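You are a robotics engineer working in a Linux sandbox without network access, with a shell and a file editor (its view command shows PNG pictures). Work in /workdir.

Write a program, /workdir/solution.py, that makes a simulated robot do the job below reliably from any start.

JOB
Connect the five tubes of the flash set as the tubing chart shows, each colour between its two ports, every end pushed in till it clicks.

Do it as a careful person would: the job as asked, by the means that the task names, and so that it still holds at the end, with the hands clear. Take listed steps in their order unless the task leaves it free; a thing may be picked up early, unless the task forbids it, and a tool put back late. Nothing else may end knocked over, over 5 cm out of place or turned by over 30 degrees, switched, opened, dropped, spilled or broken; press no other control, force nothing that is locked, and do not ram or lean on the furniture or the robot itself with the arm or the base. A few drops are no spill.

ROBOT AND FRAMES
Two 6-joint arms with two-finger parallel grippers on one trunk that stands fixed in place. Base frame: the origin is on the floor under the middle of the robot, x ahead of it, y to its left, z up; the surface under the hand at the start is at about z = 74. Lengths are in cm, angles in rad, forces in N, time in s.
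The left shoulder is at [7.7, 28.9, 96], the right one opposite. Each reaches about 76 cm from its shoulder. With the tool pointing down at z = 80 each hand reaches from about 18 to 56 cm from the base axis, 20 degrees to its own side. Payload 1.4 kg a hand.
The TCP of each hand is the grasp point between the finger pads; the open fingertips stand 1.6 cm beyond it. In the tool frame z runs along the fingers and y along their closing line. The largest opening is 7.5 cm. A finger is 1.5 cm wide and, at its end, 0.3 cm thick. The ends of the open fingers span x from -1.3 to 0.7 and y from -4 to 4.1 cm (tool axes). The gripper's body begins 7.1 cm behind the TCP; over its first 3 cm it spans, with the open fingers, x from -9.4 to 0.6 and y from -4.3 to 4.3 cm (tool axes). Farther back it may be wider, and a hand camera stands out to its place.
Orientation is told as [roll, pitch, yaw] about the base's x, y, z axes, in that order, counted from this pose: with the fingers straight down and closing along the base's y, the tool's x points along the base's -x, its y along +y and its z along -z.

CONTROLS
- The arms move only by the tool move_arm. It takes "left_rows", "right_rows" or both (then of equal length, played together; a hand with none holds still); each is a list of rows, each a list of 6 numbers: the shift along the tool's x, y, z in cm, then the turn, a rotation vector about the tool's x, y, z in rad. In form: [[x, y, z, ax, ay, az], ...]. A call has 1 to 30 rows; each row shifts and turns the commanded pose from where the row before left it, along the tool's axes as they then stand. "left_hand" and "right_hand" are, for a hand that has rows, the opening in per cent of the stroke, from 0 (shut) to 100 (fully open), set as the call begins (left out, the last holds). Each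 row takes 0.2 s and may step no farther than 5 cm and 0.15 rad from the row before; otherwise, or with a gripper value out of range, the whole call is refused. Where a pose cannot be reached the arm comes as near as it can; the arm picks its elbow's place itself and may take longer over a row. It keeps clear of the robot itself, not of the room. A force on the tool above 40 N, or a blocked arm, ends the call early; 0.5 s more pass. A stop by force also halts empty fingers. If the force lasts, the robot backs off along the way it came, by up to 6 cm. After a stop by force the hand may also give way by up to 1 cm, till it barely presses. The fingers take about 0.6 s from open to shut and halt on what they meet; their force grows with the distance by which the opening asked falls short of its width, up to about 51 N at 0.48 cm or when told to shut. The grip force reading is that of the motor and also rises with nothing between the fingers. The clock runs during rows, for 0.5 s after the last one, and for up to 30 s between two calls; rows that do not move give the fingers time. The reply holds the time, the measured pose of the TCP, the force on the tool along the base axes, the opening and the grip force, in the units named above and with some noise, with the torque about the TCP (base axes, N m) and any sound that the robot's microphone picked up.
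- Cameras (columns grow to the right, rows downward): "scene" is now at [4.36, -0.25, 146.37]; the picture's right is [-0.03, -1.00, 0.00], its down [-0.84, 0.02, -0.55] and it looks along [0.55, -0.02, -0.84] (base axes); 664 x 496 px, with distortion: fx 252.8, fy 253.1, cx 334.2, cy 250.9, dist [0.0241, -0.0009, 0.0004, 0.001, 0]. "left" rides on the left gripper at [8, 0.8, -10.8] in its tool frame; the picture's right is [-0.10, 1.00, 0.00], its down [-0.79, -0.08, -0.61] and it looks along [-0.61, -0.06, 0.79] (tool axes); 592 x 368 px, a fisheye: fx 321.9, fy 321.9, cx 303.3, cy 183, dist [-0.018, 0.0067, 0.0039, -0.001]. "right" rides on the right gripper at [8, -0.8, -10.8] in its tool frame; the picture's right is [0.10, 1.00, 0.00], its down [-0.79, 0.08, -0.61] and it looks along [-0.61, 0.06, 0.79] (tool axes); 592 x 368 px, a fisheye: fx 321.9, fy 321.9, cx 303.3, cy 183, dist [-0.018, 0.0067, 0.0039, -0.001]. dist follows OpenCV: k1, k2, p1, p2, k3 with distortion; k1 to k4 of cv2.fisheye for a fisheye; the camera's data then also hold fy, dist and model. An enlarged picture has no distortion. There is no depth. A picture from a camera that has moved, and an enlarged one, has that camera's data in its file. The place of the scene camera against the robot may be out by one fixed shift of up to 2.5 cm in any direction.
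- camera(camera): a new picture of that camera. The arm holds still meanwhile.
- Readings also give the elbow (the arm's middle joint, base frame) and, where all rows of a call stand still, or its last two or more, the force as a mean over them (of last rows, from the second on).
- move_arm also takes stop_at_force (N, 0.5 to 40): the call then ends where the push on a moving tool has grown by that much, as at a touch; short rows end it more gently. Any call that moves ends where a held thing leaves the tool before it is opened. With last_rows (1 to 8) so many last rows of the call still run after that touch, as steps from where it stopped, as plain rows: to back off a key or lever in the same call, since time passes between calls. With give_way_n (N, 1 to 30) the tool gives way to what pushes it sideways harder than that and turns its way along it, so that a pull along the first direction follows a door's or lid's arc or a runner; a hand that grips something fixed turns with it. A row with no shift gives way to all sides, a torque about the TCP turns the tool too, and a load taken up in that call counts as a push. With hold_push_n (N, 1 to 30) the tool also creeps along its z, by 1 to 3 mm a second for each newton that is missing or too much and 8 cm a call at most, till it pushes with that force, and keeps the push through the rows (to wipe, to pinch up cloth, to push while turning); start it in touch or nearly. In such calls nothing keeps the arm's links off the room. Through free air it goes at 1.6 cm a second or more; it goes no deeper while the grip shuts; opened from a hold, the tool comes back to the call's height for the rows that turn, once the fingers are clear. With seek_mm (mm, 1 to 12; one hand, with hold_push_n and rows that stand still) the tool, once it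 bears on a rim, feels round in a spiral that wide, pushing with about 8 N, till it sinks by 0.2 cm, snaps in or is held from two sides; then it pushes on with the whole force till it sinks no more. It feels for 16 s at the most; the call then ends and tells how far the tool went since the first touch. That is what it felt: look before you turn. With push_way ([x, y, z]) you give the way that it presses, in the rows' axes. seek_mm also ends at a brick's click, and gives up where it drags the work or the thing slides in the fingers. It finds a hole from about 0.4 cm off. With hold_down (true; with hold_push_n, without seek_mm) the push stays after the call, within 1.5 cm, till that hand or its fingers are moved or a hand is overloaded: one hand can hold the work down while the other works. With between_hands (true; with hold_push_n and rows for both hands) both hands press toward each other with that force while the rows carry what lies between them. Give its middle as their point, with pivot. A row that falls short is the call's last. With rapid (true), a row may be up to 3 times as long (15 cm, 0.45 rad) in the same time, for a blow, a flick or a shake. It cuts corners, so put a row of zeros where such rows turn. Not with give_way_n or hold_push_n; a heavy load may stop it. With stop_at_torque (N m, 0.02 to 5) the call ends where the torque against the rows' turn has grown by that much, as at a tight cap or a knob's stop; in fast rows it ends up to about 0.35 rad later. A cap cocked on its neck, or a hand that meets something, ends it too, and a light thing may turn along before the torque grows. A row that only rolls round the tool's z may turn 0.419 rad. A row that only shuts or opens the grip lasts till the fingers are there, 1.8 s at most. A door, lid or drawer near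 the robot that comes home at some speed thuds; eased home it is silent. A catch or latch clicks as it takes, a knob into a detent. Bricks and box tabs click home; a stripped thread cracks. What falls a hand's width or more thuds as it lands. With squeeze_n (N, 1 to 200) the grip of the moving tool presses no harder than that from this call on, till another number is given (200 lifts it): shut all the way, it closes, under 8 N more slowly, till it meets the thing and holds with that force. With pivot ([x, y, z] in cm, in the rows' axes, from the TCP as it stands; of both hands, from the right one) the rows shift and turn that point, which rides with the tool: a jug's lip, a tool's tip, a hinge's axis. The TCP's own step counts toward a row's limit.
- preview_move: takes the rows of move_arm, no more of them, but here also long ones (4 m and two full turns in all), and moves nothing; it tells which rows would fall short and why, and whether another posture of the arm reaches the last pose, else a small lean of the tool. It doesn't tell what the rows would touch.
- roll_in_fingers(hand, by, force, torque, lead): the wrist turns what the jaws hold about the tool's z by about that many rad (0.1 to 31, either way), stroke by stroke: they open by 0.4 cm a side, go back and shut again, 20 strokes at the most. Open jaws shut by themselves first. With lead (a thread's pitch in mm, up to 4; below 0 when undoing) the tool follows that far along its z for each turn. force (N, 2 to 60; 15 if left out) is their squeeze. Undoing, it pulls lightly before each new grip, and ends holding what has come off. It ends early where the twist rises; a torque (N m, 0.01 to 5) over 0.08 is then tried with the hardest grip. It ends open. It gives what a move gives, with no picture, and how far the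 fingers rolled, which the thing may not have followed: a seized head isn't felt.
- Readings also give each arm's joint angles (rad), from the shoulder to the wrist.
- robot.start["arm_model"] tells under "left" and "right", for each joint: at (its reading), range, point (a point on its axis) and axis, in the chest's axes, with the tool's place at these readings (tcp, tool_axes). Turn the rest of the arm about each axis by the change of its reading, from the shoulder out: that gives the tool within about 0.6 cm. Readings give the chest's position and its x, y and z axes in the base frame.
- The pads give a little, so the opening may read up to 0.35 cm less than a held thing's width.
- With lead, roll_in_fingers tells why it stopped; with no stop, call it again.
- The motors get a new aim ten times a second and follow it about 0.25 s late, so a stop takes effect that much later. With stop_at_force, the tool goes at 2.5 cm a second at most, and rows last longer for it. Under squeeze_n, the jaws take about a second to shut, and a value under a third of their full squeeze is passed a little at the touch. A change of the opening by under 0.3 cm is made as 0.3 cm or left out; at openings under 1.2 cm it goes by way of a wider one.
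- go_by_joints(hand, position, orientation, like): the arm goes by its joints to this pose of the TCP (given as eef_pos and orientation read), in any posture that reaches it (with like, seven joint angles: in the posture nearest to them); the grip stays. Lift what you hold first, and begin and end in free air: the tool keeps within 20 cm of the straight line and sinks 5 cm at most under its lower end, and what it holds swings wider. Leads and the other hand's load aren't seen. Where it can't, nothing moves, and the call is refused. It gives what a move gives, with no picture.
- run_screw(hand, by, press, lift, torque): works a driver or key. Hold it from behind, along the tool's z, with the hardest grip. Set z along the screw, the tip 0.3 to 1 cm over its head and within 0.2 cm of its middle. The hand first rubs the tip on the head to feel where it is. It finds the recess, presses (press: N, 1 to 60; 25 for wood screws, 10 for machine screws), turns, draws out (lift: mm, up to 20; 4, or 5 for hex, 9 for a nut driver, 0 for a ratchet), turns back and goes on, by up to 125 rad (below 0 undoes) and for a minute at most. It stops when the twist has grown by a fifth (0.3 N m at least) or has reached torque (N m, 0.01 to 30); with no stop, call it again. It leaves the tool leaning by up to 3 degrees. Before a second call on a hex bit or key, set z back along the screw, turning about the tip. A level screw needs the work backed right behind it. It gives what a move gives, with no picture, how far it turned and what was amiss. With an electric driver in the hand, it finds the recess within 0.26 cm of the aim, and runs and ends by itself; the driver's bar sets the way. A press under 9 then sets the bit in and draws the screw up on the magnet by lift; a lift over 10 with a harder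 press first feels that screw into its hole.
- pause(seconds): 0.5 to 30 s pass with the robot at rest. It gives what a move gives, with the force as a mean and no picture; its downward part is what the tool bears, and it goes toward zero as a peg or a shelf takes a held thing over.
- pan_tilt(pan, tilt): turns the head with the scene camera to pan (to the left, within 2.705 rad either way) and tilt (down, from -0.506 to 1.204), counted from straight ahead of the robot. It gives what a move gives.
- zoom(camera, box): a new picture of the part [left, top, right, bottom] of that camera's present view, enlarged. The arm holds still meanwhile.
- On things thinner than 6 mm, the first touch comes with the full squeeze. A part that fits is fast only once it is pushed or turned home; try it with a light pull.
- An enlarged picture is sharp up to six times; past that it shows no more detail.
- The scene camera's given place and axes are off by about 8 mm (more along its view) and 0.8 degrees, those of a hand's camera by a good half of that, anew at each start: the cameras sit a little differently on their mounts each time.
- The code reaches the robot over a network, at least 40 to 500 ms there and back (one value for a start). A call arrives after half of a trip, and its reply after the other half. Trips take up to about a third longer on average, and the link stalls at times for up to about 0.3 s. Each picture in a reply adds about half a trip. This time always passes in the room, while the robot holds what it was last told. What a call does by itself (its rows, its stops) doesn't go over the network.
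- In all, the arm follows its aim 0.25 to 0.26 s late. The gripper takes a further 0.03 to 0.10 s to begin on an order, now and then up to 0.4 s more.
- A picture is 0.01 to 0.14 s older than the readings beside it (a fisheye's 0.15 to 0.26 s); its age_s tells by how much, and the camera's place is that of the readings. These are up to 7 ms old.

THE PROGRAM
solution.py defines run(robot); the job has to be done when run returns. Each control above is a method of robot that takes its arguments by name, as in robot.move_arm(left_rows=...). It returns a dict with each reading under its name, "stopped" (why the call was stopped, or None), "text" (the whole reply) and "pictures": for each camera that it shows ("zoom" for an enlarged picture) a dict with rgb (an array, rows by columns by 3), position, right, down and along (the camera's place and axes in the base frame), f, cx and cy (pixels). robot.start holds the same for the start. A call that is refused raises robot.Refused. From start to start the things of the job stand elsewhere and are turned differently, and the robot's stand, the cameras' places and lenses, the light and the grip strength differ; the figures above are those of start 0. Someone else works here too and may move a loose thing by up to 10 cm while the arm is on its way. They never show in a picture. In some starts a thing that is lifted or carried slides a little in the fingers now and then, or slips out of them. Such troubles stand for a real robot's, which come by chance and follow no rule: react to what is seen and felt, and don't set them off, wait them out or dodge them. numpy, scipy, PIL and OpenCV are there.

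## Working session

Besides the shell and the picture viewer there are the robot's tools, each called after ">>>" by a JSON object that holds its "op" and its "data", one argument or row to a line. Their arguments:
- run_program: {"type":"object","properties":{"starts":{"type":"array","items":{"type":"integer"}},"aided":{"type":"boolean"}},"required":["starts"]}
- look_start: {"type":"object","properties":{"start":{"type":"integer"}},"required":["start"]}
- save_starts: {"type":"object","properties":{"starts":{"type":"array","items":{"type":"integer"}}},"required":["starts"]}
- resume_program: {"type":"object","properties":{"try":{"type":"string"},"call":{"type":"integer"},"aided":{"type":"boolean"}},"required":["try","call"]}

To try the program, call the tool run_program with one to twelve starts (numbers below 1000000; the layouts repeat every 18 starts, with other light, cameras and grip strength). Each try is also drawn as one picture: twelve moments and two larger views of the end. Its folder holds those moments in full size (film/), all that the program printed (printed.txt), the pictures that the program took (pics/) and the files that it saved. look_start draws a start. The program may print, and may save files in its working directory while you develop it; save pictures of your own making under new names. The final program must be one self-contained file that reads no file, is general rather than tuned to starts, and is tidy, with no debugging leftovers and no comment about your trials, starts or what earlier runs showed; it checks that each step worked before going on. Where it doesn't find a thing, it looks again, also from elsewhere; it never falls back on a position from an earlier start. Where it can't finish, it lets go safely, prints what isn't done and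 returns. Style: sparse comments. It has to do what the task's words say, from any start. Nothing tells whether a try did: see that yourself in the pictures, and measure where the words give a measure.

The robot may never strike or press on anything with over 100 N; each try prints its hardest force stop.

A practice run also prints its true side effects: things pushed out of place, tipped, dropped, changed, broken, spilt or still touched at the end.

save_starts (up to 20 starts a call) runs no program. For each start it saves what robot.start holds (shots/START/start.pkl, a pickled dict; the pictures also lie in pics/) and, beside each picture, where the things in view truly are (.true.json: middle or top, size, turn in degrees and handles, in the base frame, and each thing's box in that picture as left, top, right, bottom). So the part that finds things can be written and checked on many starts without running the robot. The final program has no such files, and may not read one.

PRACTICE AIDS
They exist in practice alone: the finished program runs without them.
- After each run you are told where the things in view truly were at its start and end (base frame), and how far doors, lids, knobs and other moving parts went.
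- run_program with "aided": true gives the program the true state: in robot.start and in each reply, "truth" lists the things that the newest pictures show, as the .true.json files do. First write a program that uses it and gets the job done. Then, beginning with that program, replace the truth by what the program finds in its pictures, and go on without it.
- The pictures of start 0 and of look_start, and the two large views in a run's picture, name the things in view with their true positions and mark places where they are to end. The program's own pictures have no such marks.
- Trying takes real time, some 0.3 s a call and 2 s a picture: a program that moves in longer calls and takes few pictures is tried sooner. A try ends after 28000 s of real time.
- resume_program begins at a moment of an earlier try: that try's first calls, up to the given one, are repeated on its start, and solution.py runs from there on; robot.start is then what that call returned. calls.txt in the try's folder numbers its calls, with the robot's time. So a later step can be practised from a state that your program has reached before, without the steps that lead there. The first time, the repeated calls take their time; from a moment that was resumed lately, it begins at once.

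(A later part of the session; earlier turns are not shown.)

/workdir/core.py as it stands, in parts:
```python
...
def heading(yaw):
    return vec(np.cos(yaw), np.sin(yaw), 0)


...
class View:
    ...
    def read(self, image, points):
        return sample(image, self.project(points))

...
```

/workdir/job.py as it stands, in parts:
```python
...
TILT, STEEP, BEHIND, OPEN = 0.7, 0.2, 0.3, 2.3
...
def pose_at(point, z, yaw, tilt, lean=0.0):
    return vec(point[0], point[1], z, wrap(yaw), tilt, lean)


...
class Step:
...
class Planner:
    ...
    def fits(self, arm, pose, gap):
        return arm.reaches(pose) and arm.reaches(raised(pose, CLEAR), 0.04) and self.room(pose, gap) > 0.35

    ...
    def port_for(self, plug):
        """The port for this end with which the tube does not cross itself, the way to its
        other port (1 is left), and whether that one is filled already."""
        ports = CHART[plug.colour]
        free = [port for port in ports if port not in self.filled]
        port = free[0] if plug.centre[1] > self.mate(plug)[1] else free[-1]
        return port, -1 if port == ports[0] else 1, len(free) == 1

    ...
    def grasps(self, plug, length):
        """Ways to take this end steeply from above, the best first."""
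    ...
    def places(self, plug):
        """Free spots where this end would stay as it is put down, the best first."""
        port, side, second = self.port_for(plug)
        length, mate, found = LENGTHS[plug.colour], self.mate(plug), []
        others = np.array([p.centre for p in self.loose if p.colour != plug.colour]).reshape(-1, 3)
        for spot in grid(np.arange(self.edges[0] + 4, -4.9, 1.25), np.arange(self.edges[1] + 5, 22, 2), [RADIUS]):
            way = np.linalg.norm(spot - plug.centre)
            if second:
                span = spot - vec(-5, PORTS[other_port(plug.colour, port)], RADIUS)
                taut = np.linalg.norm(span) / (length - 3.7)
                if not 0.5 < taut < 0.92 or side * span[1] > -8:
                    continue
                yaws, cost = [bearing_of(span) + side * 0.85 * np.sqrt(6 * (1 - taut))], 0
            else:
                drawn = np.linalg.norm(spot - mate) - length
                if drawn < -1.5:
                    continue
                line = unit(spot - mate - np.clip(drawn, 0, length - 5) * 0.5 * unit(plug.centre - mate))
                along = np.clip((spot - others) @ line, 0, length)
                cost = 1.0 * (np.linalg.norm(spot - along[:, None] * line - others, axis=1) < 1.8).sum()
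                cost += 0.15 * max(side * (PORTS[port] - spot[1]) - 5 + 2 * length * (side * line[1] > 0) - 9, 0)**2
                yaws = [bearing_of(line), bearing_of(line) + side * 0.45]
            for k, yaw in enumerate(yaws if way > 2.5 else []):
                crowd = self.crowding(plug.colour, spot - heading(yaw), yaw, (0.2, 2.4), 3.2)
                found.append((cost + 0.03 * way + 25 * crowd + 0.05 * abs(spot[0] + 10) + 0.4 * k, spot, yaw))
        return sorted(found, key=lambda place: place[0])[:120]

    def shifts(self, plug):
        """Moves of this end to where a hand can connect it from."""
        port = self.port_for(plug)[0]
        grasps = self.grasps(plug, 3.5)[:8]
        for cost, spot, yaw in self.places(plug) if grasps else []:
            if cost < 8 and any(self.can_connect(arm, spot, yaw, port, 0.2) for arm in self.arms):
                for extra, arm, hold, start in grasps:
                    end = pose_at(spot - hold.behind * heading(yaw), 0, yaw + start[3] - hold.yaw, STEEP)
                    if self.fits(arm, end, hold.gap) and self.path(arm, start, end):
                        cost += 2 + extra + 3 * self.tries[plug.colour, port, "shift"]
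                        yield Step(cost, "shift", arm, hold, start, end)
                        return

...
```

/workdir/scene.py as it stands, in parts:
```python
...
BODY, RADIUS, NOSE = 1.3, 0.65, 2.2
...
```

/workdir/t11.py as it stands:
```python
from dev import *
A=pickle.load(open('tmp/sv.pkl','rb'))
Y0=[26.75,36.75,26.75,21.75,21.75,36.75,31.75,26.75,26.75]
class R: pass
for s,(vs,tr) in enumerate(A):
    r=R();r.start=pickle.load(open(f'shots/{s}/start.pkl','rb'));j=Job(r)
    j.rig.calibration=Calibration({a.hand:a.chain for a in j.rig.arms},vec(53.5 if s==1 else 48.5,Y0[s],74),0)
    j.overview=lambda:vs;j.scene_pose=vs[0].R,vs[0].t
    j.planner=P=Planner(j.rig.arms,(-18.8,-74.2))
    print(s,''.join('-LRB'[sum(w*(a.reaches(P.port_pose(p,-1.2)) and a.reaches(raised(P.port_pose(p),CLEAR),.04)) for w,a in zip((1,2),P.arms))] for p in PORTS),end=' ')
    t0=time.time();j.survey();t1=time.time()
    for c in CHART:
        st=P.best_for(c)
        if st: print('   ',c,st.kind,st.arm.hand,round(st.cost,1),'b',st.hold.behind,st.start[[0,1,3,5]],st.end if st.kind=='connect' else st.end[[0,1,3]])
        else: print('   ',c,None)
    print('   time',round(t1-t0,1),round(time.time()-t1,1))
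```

View /workdir/tmp/m.png

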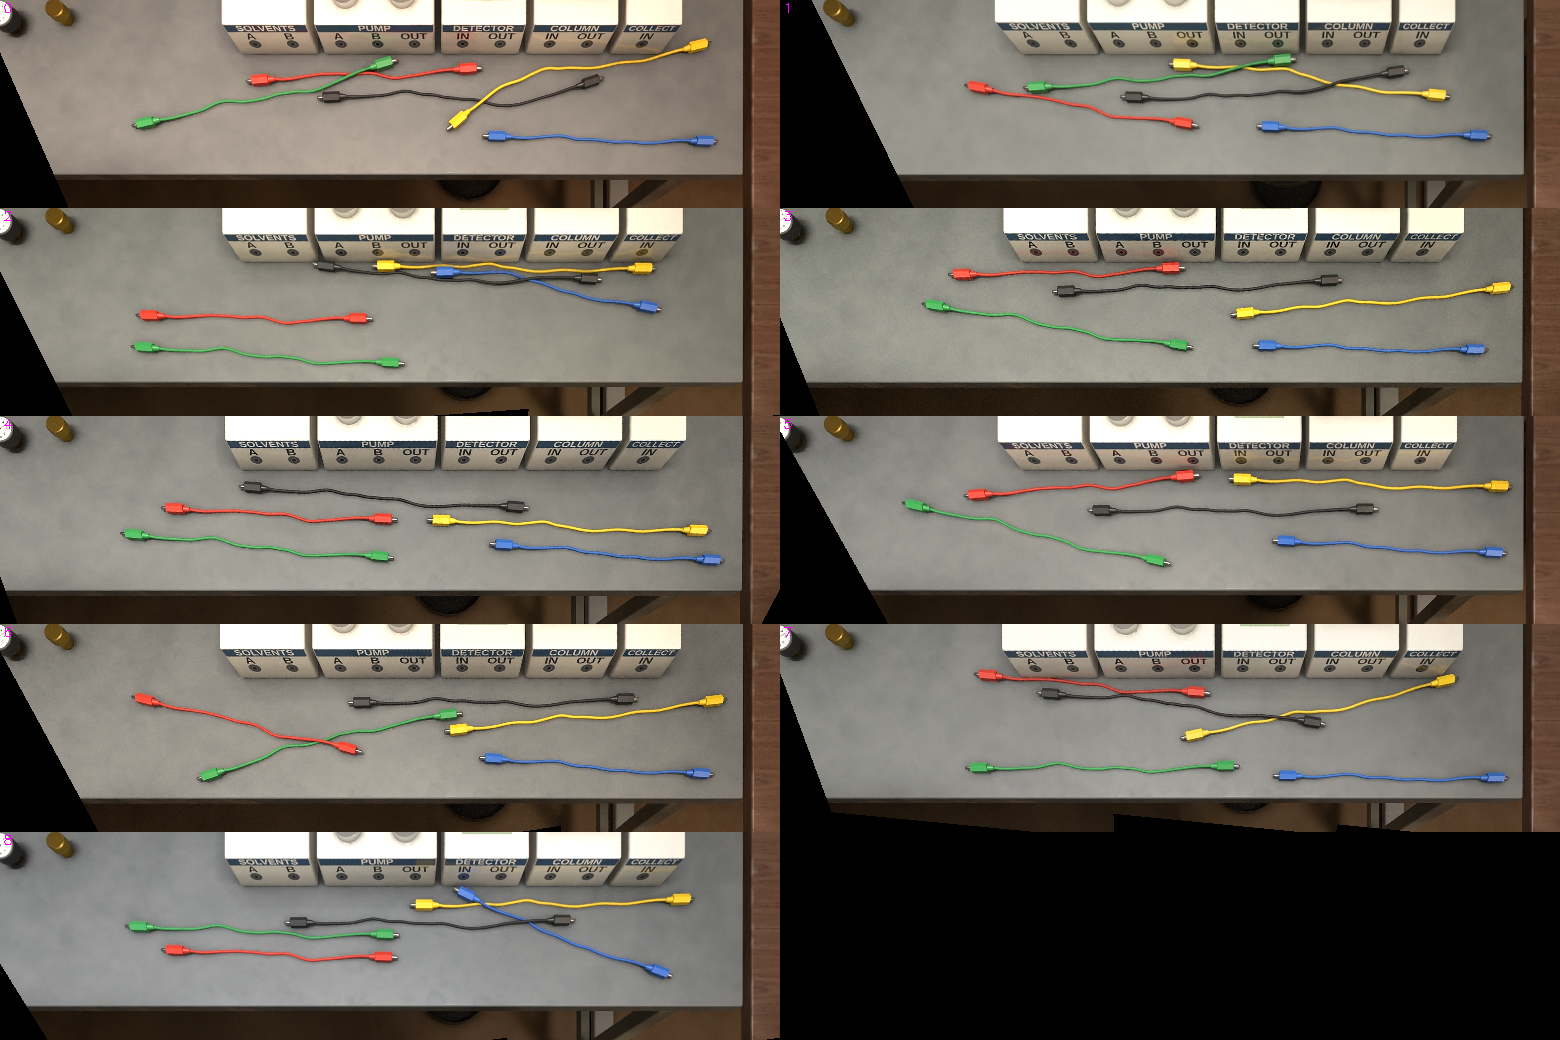

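```bash
cd /workdir && python - <<'E'
s=open('job.py').read()
s=s.replace('''        port = self.port_for(plug)[0]
        for extra, arm, hold, start in self.grasps(plug, 12):
            point = hold.point - 3 * heading(hold.yaw) + np.clip(-9.5 - hold.point[0], -6, 6) * X
            end = pose_at(point, 0, start[3], STEEP)
            if point[1] > self.edges[1] + 4 and self.fits(arm, end, hold.gap):
                yield Step(4 + extra + 3 * self.tries[plug.colour, port, "pull"], "pull", arm, hold, start, end)
''','''        grasps = self.grasps(plug, 12)
        exposed = any(extra < 2 and hold.behind < BODY for extra, _, hold, _ in grasps)
        cost = (10 if exposed else 4) + 3 * self.tries[plug.colour, self.port_for(plug)[0], "pull"]
        for extra, arm, hold, start in grasps:
            point = hold.point - 3 * heading(hold.yaw) + np.clip(-9.5 - hold.point[0], -6, 6) * X
            end = pose_at(point, 0, start[3], STEEP)
            if point[1] > self.edges[1] + 4 and self.fits(arm, end, hold.gap):
                yield Step(cost + extra, "pull", arm, hold, start, end)
''')
s=s.replace("25 * crowd + 0.05 * abs(spot[0] + 10) + 0.4 * k","25 * crowd + 0.025 * (spot[0] + 10)**2 + 0.4 * k")
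open('job.py','w').write(s)
E
python t11.py | grep -v time | cut -c1-110 | grep -v loose; cat solution.py
```

```text
    red shift left 3.3 b 0.3 [-4.24 -0.26  1.63  0.  ] [-14.83   4.5    1.47]
    blue shift left 3.4 b 0.3 [-12.87 -36.68  -1.63   0.  ] [-11.19  -5.46  -2.07]
    green pull left 6.0 b 11.3 [-5.74 -8.56 -1.29  0.  ] [-10.34  -5.68  -1.29]
    yellow shift left 2.7 b 0.3 [-10.16 -30.69  -0.89   0.  ] [-10.99  -9.49  -1.38]
    black connect right 0.3 b 0.3 [ -4.62 -50.47  -1.24   0.  ] COLLECT IN
    red connect left 0.3 b 0.3 [-10.81 -21.69  -1.74   0.  ] PUMP A
    blue shift left 3.3 b 0.3 [-11.42 -35.68  -1.65   0.  ] [-13.67 -15.47  -1.99]
    green rake left 6.2 b 3.3 [ -0.45 -33.91  -1.57   0.4 ] [ -6.5  -33.91  -1.57]
    yellow shift right 4.7 b 0.3 [ -6.54 -60.62  -1.66   0.  ] [ -9.87 -60.91  -1.32]
    black shift right 4.1 b 0.3 [ -3.05 -54.3   -1.4    0.2 ] [ -9.91 -54.92  -1.19]
    red connect left 0.4 b 0.3 [ -8.91 -14.72  -1.59   0.  ] PUMP A
    blue rake left 6.2 b 3.3 [ -0.79 -31.64  -1.57   0.4 ] [ -6.5  -31.64  -1.57]
    green shift right 3.1 b 0.3 [-15.69 -19.67   1.51   0.  ] [ -9.95 -40.94   2.11]
    yellow rake right 6.8 b 6.3 [ -0.45 -52.44  -1.57   0.4 ] [ -6.5  -52.44  -1.57]
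    black rake right 6.2 b 3.3 [ -1.63 -47.16  -1.57   0.4 ] [ -6.5  -47.16  -1.57]
    red shift left 2.7 b 0.3 [-2.13 11.64  1.57  0.  ] [-11.09   8.5    1.45]
    blue shift left 4.3 b 0.3 [-13.12 -35.16  -1.61   0.2 ] [ -7.47 -11.45  -2.16]
    green shift right 3.1 b 0.3 [-12.96 -20.97   1.42   0.  ] [-11.04 -56.9    1.55]
    yellow connect right 0.8 b 0.3 [ -8.11 -31.76   1.66   0.  ] PUMP OUT
    black shift right 3.0 b 0.3 [ -3.11 -44.13  -1.53   0.2 ] [ -9.77 -62.9   -1.68]
    red connect left 0.4 b 0.3 [-6.21 12.78  1.5   0.  ] SOLVENTS A
    blue pull right 10.0 b 0.3 [-11.78 -37.74   1.47   0.  ] [ -9.81 -40.72   1.47]
    green shift right 4.5 b 0.3 [-13.49 -18.02   1.48   0.  ] [-14.91 -44.92   1.95]
    yellow connect right 0.7 b 0.3 [ -8.02 -28.09   1.52   0.  ] PUMP OUT
    black shift right 4.0 b 0.3 [ -5.89 -38.95  -1.63   0.  ] [ -6.17 -52.92  -1.17]
    red shift left 2.5 b 0.3 [-4.03  9.28  1.64  0.  ] [-12.21  14.51   1.88]
    blue shift left 2.9 b 0.3 [-11.18 -38.07  -1.65   0.  ] [ -9.95 -21.46  -2.09]
    green connect left 1.5 b 0.3 [-14.05 -17.42  -1.79   0.  ] COLUMN OUT
    yellow shift right 4.8 b 3.3 [ -1.88 -34.33   1.47  -0.2 ] [-10.38 -32.43   1.78]
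    black shift right 2.7 b 0.3 [ -6.24 -49.6   -1.56   0.  ] [ -7.42 -54.93  -1.14]
    red connect left 0.3 b 0.3 [-10.93 -13.11  -1.83   0.  ] PUMP A
    blue shift left 3.7 b 0.3 [-12.68 -36.14  -1.67   0.  ] [-6.1  -3.5  -1.72]
    green shift right 3.7 b 0.8 [ -5.99 -28.12   1.7    0.  ] [-10.18 -54.5    2.07]
    yellow connect right 1.4 b 0.7 [ -8.14 -31.16   1.66   0.  ] PUMP OUT
    black shift right 3.8 b 0.3 [ -3.45 -55.73  -1.52   0.2 ] [ -9.76 -68.9   -1.69]
    red shift left 2.9 b 0.3 [ 0.13  7.69  1.47 -0.2 ] [-9.74 14.51  1.79]
    blue shift left 3.2 b 0.3 [-15.25 -38.3   -1.62   0.  ] [ -9.96 -13.45  -2.15]
    green shift right 2.9 b 0.3 [-13.77 -28.15   1.6    0.  ] [ -9.95 -44.94   2.11]
    yellow connect right 0.8 b 0.3 [ -8.98 -23.96   1.76   0.  ] PUMP OUT
    black pull left 6.2 b 13.3 [ -5.98 -28.52  -1.7    0.  ] [ -9.11 -25.54  -1.7 ]
    red connect left 0.2 b 0.3 [-10.13  12.77   1.51   0.  ] SOLVENTS A
    blue rake left 6.2 b 3.3 [ -2.01 -34.5   -1.57   0.4 ] [ -6.5  -34.5   -1.57]
    green shift right 3.7 b 0.3 [ -7.69 -18.89   1.55  -0.2 ] [ -8.54 -60.9    1.55]
    yellow shift left 3.0 b 0.3 [ -3.17 -25.45  -1.6    0.2 ] [-13.47 -25.49  -1.29]
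    black shift right 2.5 b 0.3 [ -5.54 -45.99  -1.56   0.  ] [ -9.78 -62.9   -1.65]
import sys; sys.path.insert(0,'/workdir'); from dev import run
```

>>> {"op": "run_program", "data": {
  "starts": [4,3,0,2]
}}

```text
start 4: the program ran to its end; ended at 917 s after 465 calls; force stops 0; side effects: none; picture: runs/011_start4/film.png
truly, at the start (base frame, cm): red tube middle [41.5, 18.9, 74.3]; red tube end middle [42.3, 34.9, 74.6], turned 176.0 degrees; red tube end middle [40.7, 2.9, 74.6], turned 177.0 degrees; blue tube middle [35.6, -31.5, 74.3]; blue tube end middle [36.8, -15.6, 74.6], turned 176.0 degrees; blue tube end middle [34.5, -47.5, 74.6], turned 176.0 degrees; yellow tube middle [39.7, -25.7, 74.3]; yellow tube end middle [40.5, -6.0, 74.6], turned 178.0 degrees; yellow tube end middle [39.0, -45.4, 74.6], turned 178.0 degrees; green tube middle [36.6, 22.3, 74.3]; green tube end middle [38.3, 41.1, 74.6], turned 175.0 degrees; green tube end middle [35.0, 3.4, 74.6], turned 174.0 degrees; black tube middle [44.1, 2.7, 74.3]; black tube end middle [45.6, 22.9, 74.6], turned 176.0 degrees; black tube end middle [42.6, -17.4, 74.6], turned 175.0 degrees
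truly, at the end (base frame, cm): red tube middle [39.0, 15.1, 75.4]; red tube end middle [47.2, 21.8, 76.6], turned 30.0 degrees; red tube end middle [47.2, 9.0, 76.6], turned 46.0 degrees; blue tube middle [39.1, 9.2, 75.6]; blue tube end middle [47.2, 16.2, 76.6], turned 90.0 degrees; blue tube end middle [47.2, 3.5, 76.6], turned 90.0 degrees; yellow tube middle [37.8, -12.4, 75.4]; yellow tube end middle [47.2, -2.0, 76.6], turned 128.0 degrees; yellow tube end middle [47.2, -22.2, 76.6], turned -10.0 degrees; green tube middle [39.3, -19.5, 75.5]; green tube end middle [47.2, -9.2, 76.6], turned -82.0 degrees; green tube end middle [47.2, -27.8, 76.6], turned -52.0 degrees; black tube middle [37.9, -26.1, 75.4]; black tube end middle [47.1, -14.8, 76.6], turned -100.0 degrees; black tube end middle [47.2, -36.0, 76.6], turned 14.0 degrees; mug middle [49.0, -70.0, 77.7], turned -50.0 degrees
0.03 -0.04] p 3.4 y -1.1|0.51 err [-0.06 -0.06 -0.05] room 1.0 push [0.38 0.53 0.81 1.01 1.42] ['snap'] [-10.  -1.  -3.]
loose gre(-10.2,19.3,83|0.96) gre(-13.1,-18.4,-91|0.95) bla(-6.0,-39.2,-95|0.92) bla(-3.0,1.1,85|0.77)
 gre:shif 3.1 bla:shif 2.6
[528] right shift green b0.3 [-13.11 -18.1    1.56   0.  ] [ -8.57 -52.8    1.62] seen -0.04,0.21,-0.07|0.89 down [0.1  0.07 0.31] F6 gap 1.34
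loose gre(-14.1,-15.8,92|0.96) gre(-8.7,-53.2,-84|0.96) bla(-6.0,-39.2,-95|0.92) bla(-3.0,1.1,85|0.77)
 gre:conn 0.1 bla:shif 2.8
[566] right connect green b0.3 [ -8.68 -52.92  -1.47   0.  ] COLUMN OUT seen -0.15,-0.31,-0.02|0.97 down [-0.03  0.14  0.32] F5 gap 1.34
   held [-0.04  0.04 -0.05] p 1.7 y -0.1|0.50 err [-0.    0.13 -0.08] room 0.9 push [0.27 0.43 0.63 0.79 0.98 1.39] ['snap'] [-8.  1. -7.]
loose gre(-14.7,-20.3,79|0.97) bla(-6.0,-39.2,-95|0.92) bla(-3.0,1.1,85|0.77)
 gre:conn 0.5 bla:shif 2.6
[625] right connect green b0.3 [-14.73 -20.61   1.38   0.  ] DETECTOR IN seen -0.02,0.08,0.02|0.97 down [-0.05  0.09  0.23] F11 gap 1.34
   held [-0.08  0.04  0.  ] p 0.3 y 0.9|0.51 err [-0.07  0.13 -0.04] room 0.6 push [0.12 0.31 0.48 0.7  0.89 1.   1.46] ['snap'] [-12.   2.  -6.]
loose bla(-5.9,-39.2,-94|0.91) bla(-3.0,1.1,85|0.76)
 bla:shif 2.6
[686] right shift black b0.3 [ -5.9  -38.94  -1.64   0.  ] [ -9.76 -58.8   -1.69] seen -0.06,0.10,-0.02|0.77 down [-0.04 -0.06  0.19] F9 gap 1.34
loose bla(-9.6,-58.9,-102|0.88) bla(-5.0,-18.8,79|0.85)
 bla:shif 5.1
[727] right shift black b0.3 [ -9.55 -58.59  -1.78   0.  ] [-11.01 -60.8   -1.71] seen -0.09,-0.14,0.08|0.92 down [-0.08  0.01  0.39] F13 gap 1.34
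loose bla(-10.9,-60.9,-97|0.91) bla(-5.4,-21.1,81|0.87)
 bla:conn 1.1
[762] right connect black b0.3 [-10.82 -60.6   -1.69   0.  ] COLLECT IN seen -0.09,-0.31,-0.04|0.73 down [0.01 0.05 0.48] F5 gap 1.34
   held [-0.11  0.04 -0.09] p -0.6 y -0.3|0.46 err [-0.07  0.06 -0.14] room 0.7 push [0.12 0.35 0.52 0.73 0.87 1.35] ['snap'] [-14.   1.  -3.]
loose bla(-6.9,-25.2,64|0.82)
 bla:shif 6.2
[820] right shift black b3.3 [ -8.42 -28.19   1.07   0.  ] [-10.44 -38.11   0.31] seen 0.09,-0.05,0.00|0.98 down [ 0.1  -0.1   0.22] F9 gap 0.45
loose bla(-7.2,-34.4,25|0.94)
 bla:conn 0.5
[858] right connect black b0.3 [ -7.47 -34.54   0.44   0.  ] DETECTOR OUT seen -0.23,0.17,-0.05|0.88 down [0.01 0.07 0.15] F9 gap 1.34
   held [0.08 0.04 0.03] p 7.1 y 0.1|0.49 err [ 0.04 -0.02 -0.1 ] room 1.2 push [0.23 0.41 0.53 0.65 0.88 1.06 1.36] ['snap'] [-11.   1.  -9.]
loose
open ports: set()

start 3: the program ran to its end; ended at 980 s after 601 calls; force stops 1, the hardest at 56 N; side effects: none; picture: runs/011_start3/film.png
truly, at the start (base frame, cm): red tube middle [46.8, 17.7, 74.3]; red tube end middle [46.3, 33.7, 74.6], turned -179.0 degrees; red tube end middle [47.3, 1.7, 74.6], turned -179.0 degrees; blue tube middle [35.1, -29.0, 74.3]; blue tube end middle [35.4, -13.0, 74.6], turned 179.0 degrees; blue tube end middle [34.8, -45.0, 74.6], turned 180.0 degrees; yellow tube middle [42.3, -29.3, 74.3]; yellow tube end middle [40.4, -9.6, 74.6], turned -174.0 degrees; yellow tube end middle [44.2, -48.9, 74.6], turned -174.0 degrees; green tube middle [38.5, 19.2, 74.3]; green tube end middle [41.5, 37.9, 74.6], turned 171.0 degrees; green tube end middle [35.5, 0.5, 74.6], turned 170.0 degrees; black tube middle [44.6, -2.4, 74.3]; black tube end middle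 [43.8, 17.8, 74.6], turned -178.0 degrees; black tube end middle [45.4, -22.6, 74.6], turned -178.0 degrees
truly, at the end (base frame, cm): red tube middle [39.1, 14.5, 75.4]; red tube end middle [47.2, 21.8, 76.6], turned -89.0 degrees; red tube end middle [47.2, 9.0, 76.6], turned -90.0 degrees; blue tube middle [40.2, 7.4, 76.3]; blue tube end middle [47.2, 16.1, 76.6], turned -27.0 degrees; blue tube end middle [47.1, 3.4, 76.6], turned -53.0 degrees; yellow tube middle [38.4, -13.9, 75.3]; yellow tube end middle [47.2, -2.1, 76.6], turned 91.0 degrees; yellow tube end middle [47.2, -22.2, 76.6], turned 132.0 degrees; green tube middle [38.0, -17.6, 75.8]; green tube end middle [47.0, -9.2, 76.7], turned 119.0 degrees; green tube end middle [47.2, -27.8, 76.6], turned -136.0 degrees; black tube middle [37.6, -24.8, 75.3]; black tube end middle [47.2, -14.8, 76.6], turned -88.0 degrees; black tube end middle [47.2, -36.0, 76.6], turned -115.0 degrees; mug middle [49.0, -70.0, 77.7], turned -50.0 degrees
0.44 0.64 0.86 1.3 ] ['snap'] [-9. -0. -8.]
loose gre(-0.4,-50.4,-176|0.61) bla(-7.5,-25.6,59|0.79)
 bla:conn 8.3
[637] right connect black b0.0 [ -7.55 -25.59   1.03   0.  ] DETECTOR OUT seen 0.06,-0.19,-0.06|0.86 down [0.07 0.16 0.16] F9 gap 1.35
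   held [-0.04  0.02 -0.09] p 0.4 y 0.5|0.43 err [-0.    0.08 -0.05] room 0.6
  HALTED stopped in row 3 (right hand): the force on the tool passed its limit at 56 N (the reading
  (PUMP OUT 0.00)loose gre(-10.3,-18.4,73|0.83) yel(-6.0,-28.3,112|0.93) bla(-5.8,-37.0,6|0.96)
 gre:conn 2.6 yel:shif 2.9 bla:conn 3.4
[696] right connect green b0.3 [-10.41 -18.72   1.27   0.  ] DETECTOR IN seen -0.04,0.12,0.05|0.83 down [0.35 0.8  0.57] F5 gap 1.35
   held [-0.48  0.03 -0.3 ] p 11.1 y 1.2|0.47 err [ 0.01  0.06 -0.05] room 0.6 push [0.21 0.33 0.46 0.59 0.72 0.85 0.96 1.38] ['snap'] [-15.  -0.  -1.]
loose yel(-5.9,-28.4,112|0.90) bla(-5.8,-36.7,10|0.96)
 yel:shif 2.2 bla:shif 3.0
[752] right shift yellow b0.3 [ -5.82 -28.67   1.95   0.  ] [-10.07 -25.22   0.41] seen -0.02,0.13,-0.00|0.93 down [-0.03 -0.01  0.1 ] F8 gap 1.35
loose yel(-8.2,-24.3,75|0.93) bla(-6.2,-36.1,15|0.96)
 yel:conn 3.8 bla:shif 2.5
[789] right shift black b0.3 [ -6.49 -36.23   0.27  -0.2 ] [ -8.83 -37.21   0.38] seen -0.05,-0.09,0.01|0.89 down [ 0.01 -0.09  0.48] F5 gap 1.31
loose yel(-8.2,-24.2,76|0.94) bla(-8.1,-36.8,18|0.96)
 yel:conn 3.8 bla:conn 3.4
[818] right connect black b0.3 [ -8.34 -36.87   0.32   0.  ] DETECTOR OUT seen 0.05,0.01,0.00|0.91 down [-0.    0.02  0.23] F13 gap 1.31
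   held [-0.06  0.03 -0.02] p -0.0 y 0.1|0.49 err [ 0.02 -0.06 -0.07] room 0.7 push [0.1  0.23 0.33] [] [-4.  1. -9.]
   held [-0.08  0.03 -0.01] p 0.8 y -0.1|0.49 err [ 0.04 -0.05 -0.09] room 0.8 push [0.12 0.21 0.31] [] [-6.  1. -4.]
   held [-0.09  0.03 -0.06] p 1.0 y -0.2|0.44 err [ 0.04 -0.07 -0.1 ] room 0.8 push [0.15 0.35 0.48 0.62 0.78 0.84 0.95 1.43] ['snap'] [-15.   0.   0.]
loose yel(-8.2,-23.4,86|0.92)
 yel:conn 3.8
[897] right connect yellow b0.3 [ -8.23 -23.74   1.5    0.  ] PUMP OUT seen -0.15,0.04,0.01|0.96 down [-0.03  0.04  0.18] F5 gap 1.34
   held [ 0.17  0.   -0.08] p 2.1 y -1.0|0.49 err [ 0.06 -0.05 -0.03] room 1.2 push [0.13 0.23 0.33] [] [-5.  2. -3.]
   held [ 0.13  0.01 -0.07] p 2.2 y -1.0|0.52 err [ 0.07 -0.11 -0.08] room 1.1 push [0.14 0.23 0.32] [] [-9. -1. -0.]
   held [ 0.18  0.01 -0.08] p 2.0 y -1.1|0.52 err [ 0.06 -0.09 -0.09] room 1.2 push [0.26 0.38 0.57 0.77 1.02 1.13 1.23 1.66] ['snap'] [-16.   1.   0.]
loose
open ports: set()

start 0: the program ran to its end; ended at 973 s after 541 calls; force stops 0; side effects: none; picture: runs/011_start0/film.png
truly, at the start (base frame, cm): red tube middle [45.2, 10.8, 74.3]; red tube end middle [44.2, 26.8, 74.6], turned -175.0 degrees; red tube end middle [46.0, -5.2, 74.6], turned -180.0 degrees; blue tube middle [35.2, -25.5, 74.3]; blue tube end middle [35.6, -9.5, 74.6], turned 179.0 degrees; blue tube end middle [34.9, -41.5, 74.6], turned 179.0 degrees; yellow tube middle [45.6, -21.2, 74.3]; yellow tube end middle [38.0, -3.6, 74.7], turned -51.0 degrees; yellow tube end middle [49.5, -40.4, 74.6], turned -169.0 degrees; green tube middle [41.9, 26.0, 74.3]; green tube end middle [37.7, 44.4, 74.6], turned -167.0 degrees; green tube end middle [46.7, 7.8, 74.7], turned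 -73.0 degrees; black tube middle [41.8, -4.2, 74.3]; black tube end middle [41.6, 15.9, 74.6], turned -174.0 degrees; black tube end middle [44.0, -24.0, 74.6], turned -161.0 degrees
truly, at the end (base frame, cm): red tube middle [33.1, 26.5, 72.5]; red tube end middle [47.2, 26.8, 76.6], turned -91.0 degrees; red tube end middle [26.5, 26.5, 60.2], turned 86.0 degrees; blue tube middle [39.0, 14.6, 75.5]; blue tube end middle [47.2, 21.2, 76.6], turned -2.0 degrees; blue tube end middle [47.2, 8.5, 76.6], turned 12.0 degrees; yellow tube middle [37.8, -7.5, 75.2]; yellow tube end middle [47.2, 3.0, 76.6], turned -79.0 degrees; yellow tube end middle [47.2, -17.2, 76.6], turned 81.0 degrees; green tube middle [38.6, -14.9, 75.9]; green tube end middle [47.2, -4.2, 76.7], turned 112.0 degrees; green tube end middle [47.0, -22.7, 76.6], turned 55.0 degrees; black tube middle [37.6, -20.2, 75.2]; black tube end middle [47.2, -9.8, 76.6], turned -164.0 degrees; black tube end middle [47.2, -31.0, 76.7], turned -20.0 degrees; mug middle [49.0, -65.0, 77.7], turned -50.0 degrees
1.37] ['snap'] [-12.  -3.  -7.]
  (COLUMN OUT 0.65)loose yel(-11.9,-33.5,149|0.91) yel(1.0,-67.4,-77|0.85) bla(-13.8,-20.0,107|0.93) bla(-6.9,-59.5,-81|0.89)
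 yel:shif 2.4 bla:conn 0.3
[645] right connect black b0.3 [ -6.94 -59.17  -1.42   0.  ] COLLECT IN seen -0.08,-0.05,-0.04|0.74 down [ 0.03 -0.04  0.19] F6 gap 1.37
   held [ 0.03  0.05 -0.18] p -9.5 y 0.1|0.47 err [-0.01 -0.    0.02] room 0.5
  HALTED the plug sits askew in the fingers
  (COLUMN OUT 0.62)loose yel(-12.9,-33.2,140|0.93) yel(1.0,-67.3,-77|0.85) bla(-5.8,-58.6,-27|0.95) bla(-12.7,-22.2,96|0.94)
 yel:shif 3.5 bla:conn 3.1
[684] left shift yellow b-0.4 [-13.21 -32.9   -0.69   0.  ] [-14.96 -30.83  -1.16] seen -0.05,-0.17,-0.01|0.94 down [-0.08  0.06  0.24] F5 gap 1.37
loose yel(-14.8,-30.9,114|0.96) yel(1.0,-66.9,-71|0.87) bla(-5.8,-58.8,-27|0.96) bla(-12.7,-22.0,94|0.93)
 yel:conn 1.5 bla:conn 3.1
[718] right connect yellow b0.3 [-14.68 -31.13   1.99   0.  ] PUMP OUT seen -0.10,0.18,0.00|0.97 down [-0.07  0.01  0.28] F6 gap 1.37
   held [-0.04  0.04 -0.07] p 1.3 y 0.5|0.55 err [ 0.06 -0.1  -0.06] room 0.9 push [0.26 0.55 0.75 0.96 1.1  1.54] ['snap'] [-13.  -1.  -6.]
loose yel(-5.3,-55.7,-64|0.91) bla(-5.8,-58.8,-28|0.95) bla(-12.7,-22.0,93|0.94)
 yel:conn 0.5 bla:conn 3.3
[774] right connect yellow b0.3 [ -5.39 -55.39  -1.11   0.  ] COLUMN IN seen -0.12,-0.01,-0.02|0.94 down [-0.05  0.05  0.2 ] F6 gap 1.37
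   held [ 0.07  0.04 -0.1 ] p 0.5 y 0.2|0.55 err [ 0.01 -0.04 -0.06] room 0.9 push [0.09 0.21 0.34] [] [-5. -1. -5.]
   held [ 0.06  0.04 -0.09] p 0.5 y 0.0|0.56 err [ 0.03 -0.07 -0.08] room 0.9 push [0.14 0.28 0.37] [] [-7.  1. -2.]
   held [ 0.05  0.04 -0.09] p 0.7 y -0.1|0.56 err [ 0.01 -0.09 -0.07] room 0.9 push [0.09 0.28 0.49 0.64 0.76 0.84 0.91 1.38] ['snap'] [-17.  -1.   3.]
loose bla(-5.7,-58.7,-35|0.96) bla(-12.8,-21.7,77|0.93)
 bla:conn 3.6
[861] right connect black b0.3 [-12.83 -22.     1.34   0.  ] DETECTOR OUT seen 0.07,0.03,0.02|0.97 down [-0.04  0.03  0.32] F6 gap 1.37
   held [-0.04  0.04 -0.03] p -0.5 y 0.3|0.50 err [ 0.    0.   -0.08] room 0.7 push [0.2  0.42 0.61 0.76 0.9  1.02 1.43] ['snap'] [-10.   1. -11.]
loose bla(-5.6,-59.7,-17|0.96)
 bla:conn 3.1
[919] right connect black b0.3 [ -5.85 -59.57  -0.29   0.  ] COLLECT IN seen -0.13,-0.11,0.03|0.86 down [-0.04  0.02  0.16] F14 gap 1.37
   held [ 0.15  0.04 -0.08] p 0.9 y -0.0|0.52 err [-0.    0.05 -0.01] room 1.0 push [0.1  0.3  0.45 0.55 0.72 0.92 1.02 1.45] ['snap'] [-22.  -0.   8.]
loose
open ports: {'PUMP A'}

start 2: the program ran to its end; ended at 1602 s after 837 calls; force stops 1, the hardest at 48 N; side effects: none; picture: runs/011_start2/film.png
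truly, at the start (base frame, cm): red tube middle [39.8, 27.7, 74.3]; red tube end middle [40.0, 43.8, 74.6], turned 179.0 degrees; red tube end middle [39.6, 11.7, 74.6], turned 179.0 degrees; blue tube middle [44.8, -17.2, 74.3]; blue tube end middle [46.7, -1.5, 74.6], turned 169.0 degrees; blue tube end middle [41.3, -32.8, 74.6], turned 159.0 degrees; yellow tube middle [47.5, -12.2, 74.3]; yellow tube end middle [47.6, 7.5, 74.6], turned 176.0 degrees; yellow tube end middle [47.2, -32.0, 74.6], turned 175.0 degrees; green tube middle [34.0, 25.6, 74.3]; green tube end middle [35.1, 44.5, 74.6], turned 177.0 degrees; green tube end middle [32.8, 6.8, 74.6], turned 176.0 degrees; black tube middle [46.1, -3.5, 74.4]; black tube end middle [47.7, 16.7, 74.6], turned 174.0 degrees; black tube end middle [45.7, -23.7, 74.7], turned -94.0 degrees
truly, at the end (base frame, cm): red tube middle [39.3, 19.5, 75.2]; red tube end middle [47.2, 26.7, 76.6], turned 83.0 degrees; red tube end middle [47.2, 13.9, 76.6], turned -127.0 degrees; blue tube middle [39.2, 14.8, 75.6]; blue tube end middle [47.2, 21.2, 76.7], turned 108.0 degrees; blue tube end middle [47.2, 8.4, 76.6], turned 114.0 degrees; yellow tube middle [37.2, -11.7, 74.9]; yellow tube end middle [45.3, 0.6, 74.6], turned -65.0 degrees; yellow tube end middle [47.2, -17.2, 76.6], turned 152.0 degrees; green tube middle [38.0, -13.9, 75.3]; green tube end middle [47.2, -4.3, 76.6], turned 11.0 degrees; green tube end middle [47.2, -22.8, 76.6], turned -3.0 degrees; black tube middle [37.5, -20.5, 75.8]; black tube end middle [47.2, -9.8, 76.7], turned -91.0 degrees; black tube end middle [47.2, -31.0, 76.6], turned -89.0 degrees; mug middle [49.0, -65.0, 77.7], turned -50.0 degrees
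7   0.  ] DETECTOR IN seen 0.07,0.21,0.02|0.97 down [-0.12  0.05  0.3 ] F10 gap 1.33
   held [-0.08  0.02 -0.07] p 0.5 y 0.4|0.49 err [-0.03  0.09 -0.05] room 0.7 push [0.09 0.29 0.51 0.71 0.87 0.98 1.38] ['snap'] [ -9.   4. -10.]
loose bla(-3.2,10.4,69|0.93) bla(-7.1,-9.1,113|0.68)
 bla:pull 11.6
[1270] left pull black b-0.4 [-7.23 -8.74 -1.17  0.  ] [ -8.33 -11.51  -1.17] seen -0.43,-0.53,-0.06|0.46
  HALTED the black tube is not where it was
loose bla(-3.2,10.4,69|0.93) bla(-7.1,-9.1,113|0.69)
 bla:pull 14.5
[1286] left pull black b6.3 [ -5.32 -15.1   -1.38   0.  ] [ -8.92 -18.05  -1.38] seen -0.59,-0.12,0.00|0.99 down [-0.01  0.04  0.15] F6 gap 0.19
loose bla(-10.7,-27.9,-158|0.92) bla(-4.4,8.6,72|0.91)
 bla:shif 4.2
[1324] right shift black b3.3 [ -7.66 -26.66   0.39   0.  ] [ -9.56 -61.8    1.53] seen 0.00,-0.00,0.00|0.92 down [ 0.   -0.05  0.12] F3 gap 0.19
  (SOLVENTS A 0.65)  (PUMP A 0.66)loose bla(-9.3,-65.0,-86|0.90) bla(-9.3,-25.9,72|0.82)
 bla:conn 1.3
[1366] right connect black b0.3 [ -9.29 -64.72  -1.49   0.  ] COLLECT IN seen -0.13,0.01,-0.04|0.65 down [ 0.02 -0.08  0.2 ] F7 gap 1.33
   held [ 0.08  0.03 -0.07] p -1.6 y -0.1|0.45 err [-0.01  0.07 -0.  ] room 0.7 push [0.08 0.2  0.38 0.63 0.79 0.93 1.19 1.41] ['snap'] [-24.   0.  12.]
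  (SOLVENTS A 0.66)  (PUMP A 0.66)loose bla(-14.8,-39.8,87|0.81)
 bla:conn 13.9
[1430] right connect black b0.7 [-14.89 -40.51   1.51   0.  ] DETECTOR OUT seen 0.54,0.85,-0.09|0.63 down [-0.06  0.13  0.3 ] F9 gap 0.3
  HALTED the fingers did not close on the black tube
  (SOLVENTS A 0.65)  (PUMP A 0.66)  (COLUMN IN 0.69)loose bla(-9.7,-26.4,64|0.78)
 bla:shif 10.2
[1465] right shift black b0.3 [ -9.8  -26.68   1.12   0.  ] [ -7.49 -37.19   0.3 ] seen 0.06,0.03,0.00|0.78 down [ 0.06 -0.03  0.2 ] F5 gap 1.37
  (SOLVENTS A 0.66)  (PUMP A 0.67)  (PUMP OUT 0.00)loose yel(-2.5,-27.3,14|0.96) bla(-7.3,-36.3,26|0.93)
 yel:pull 5.3 bla:conn 3.6
[1503] right connect black b0.3 [ -7.55 -36.45   0.46   0.  ] DETECTOR OUT seen -0.01,-0.05,0.02|0.91 down [-0.03  0.    0.25] F7 gap 1.33
   held [ 0.1   0.01 -0.03] p -1.6 y -0.2|0.43 err [ 0.01 -0.02 -0.05] room 0.7 push [0.05 0.23 0.43 0.55 0.75 0.94 1.39] ['snap'] [-13.  -0.  -8.]
  (SOLVENTS A 0.65)  (PUMP A 0.66)loose yel(-2.5,-27.3,15|0.96)
 yel:pull 5.3
[1563] left pull yellow b5.3 [ -7.13 -29.64   0.8    0.  ] [-11.58 -31.8    0.8 ] seen -0.14,0.14,0.00|0.88 down [0.07 0.01 0.14] F6 gap 0.15
  HALTED the fingers did not close on the yellow tube
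open ports: {'PUMP OUT'}
```

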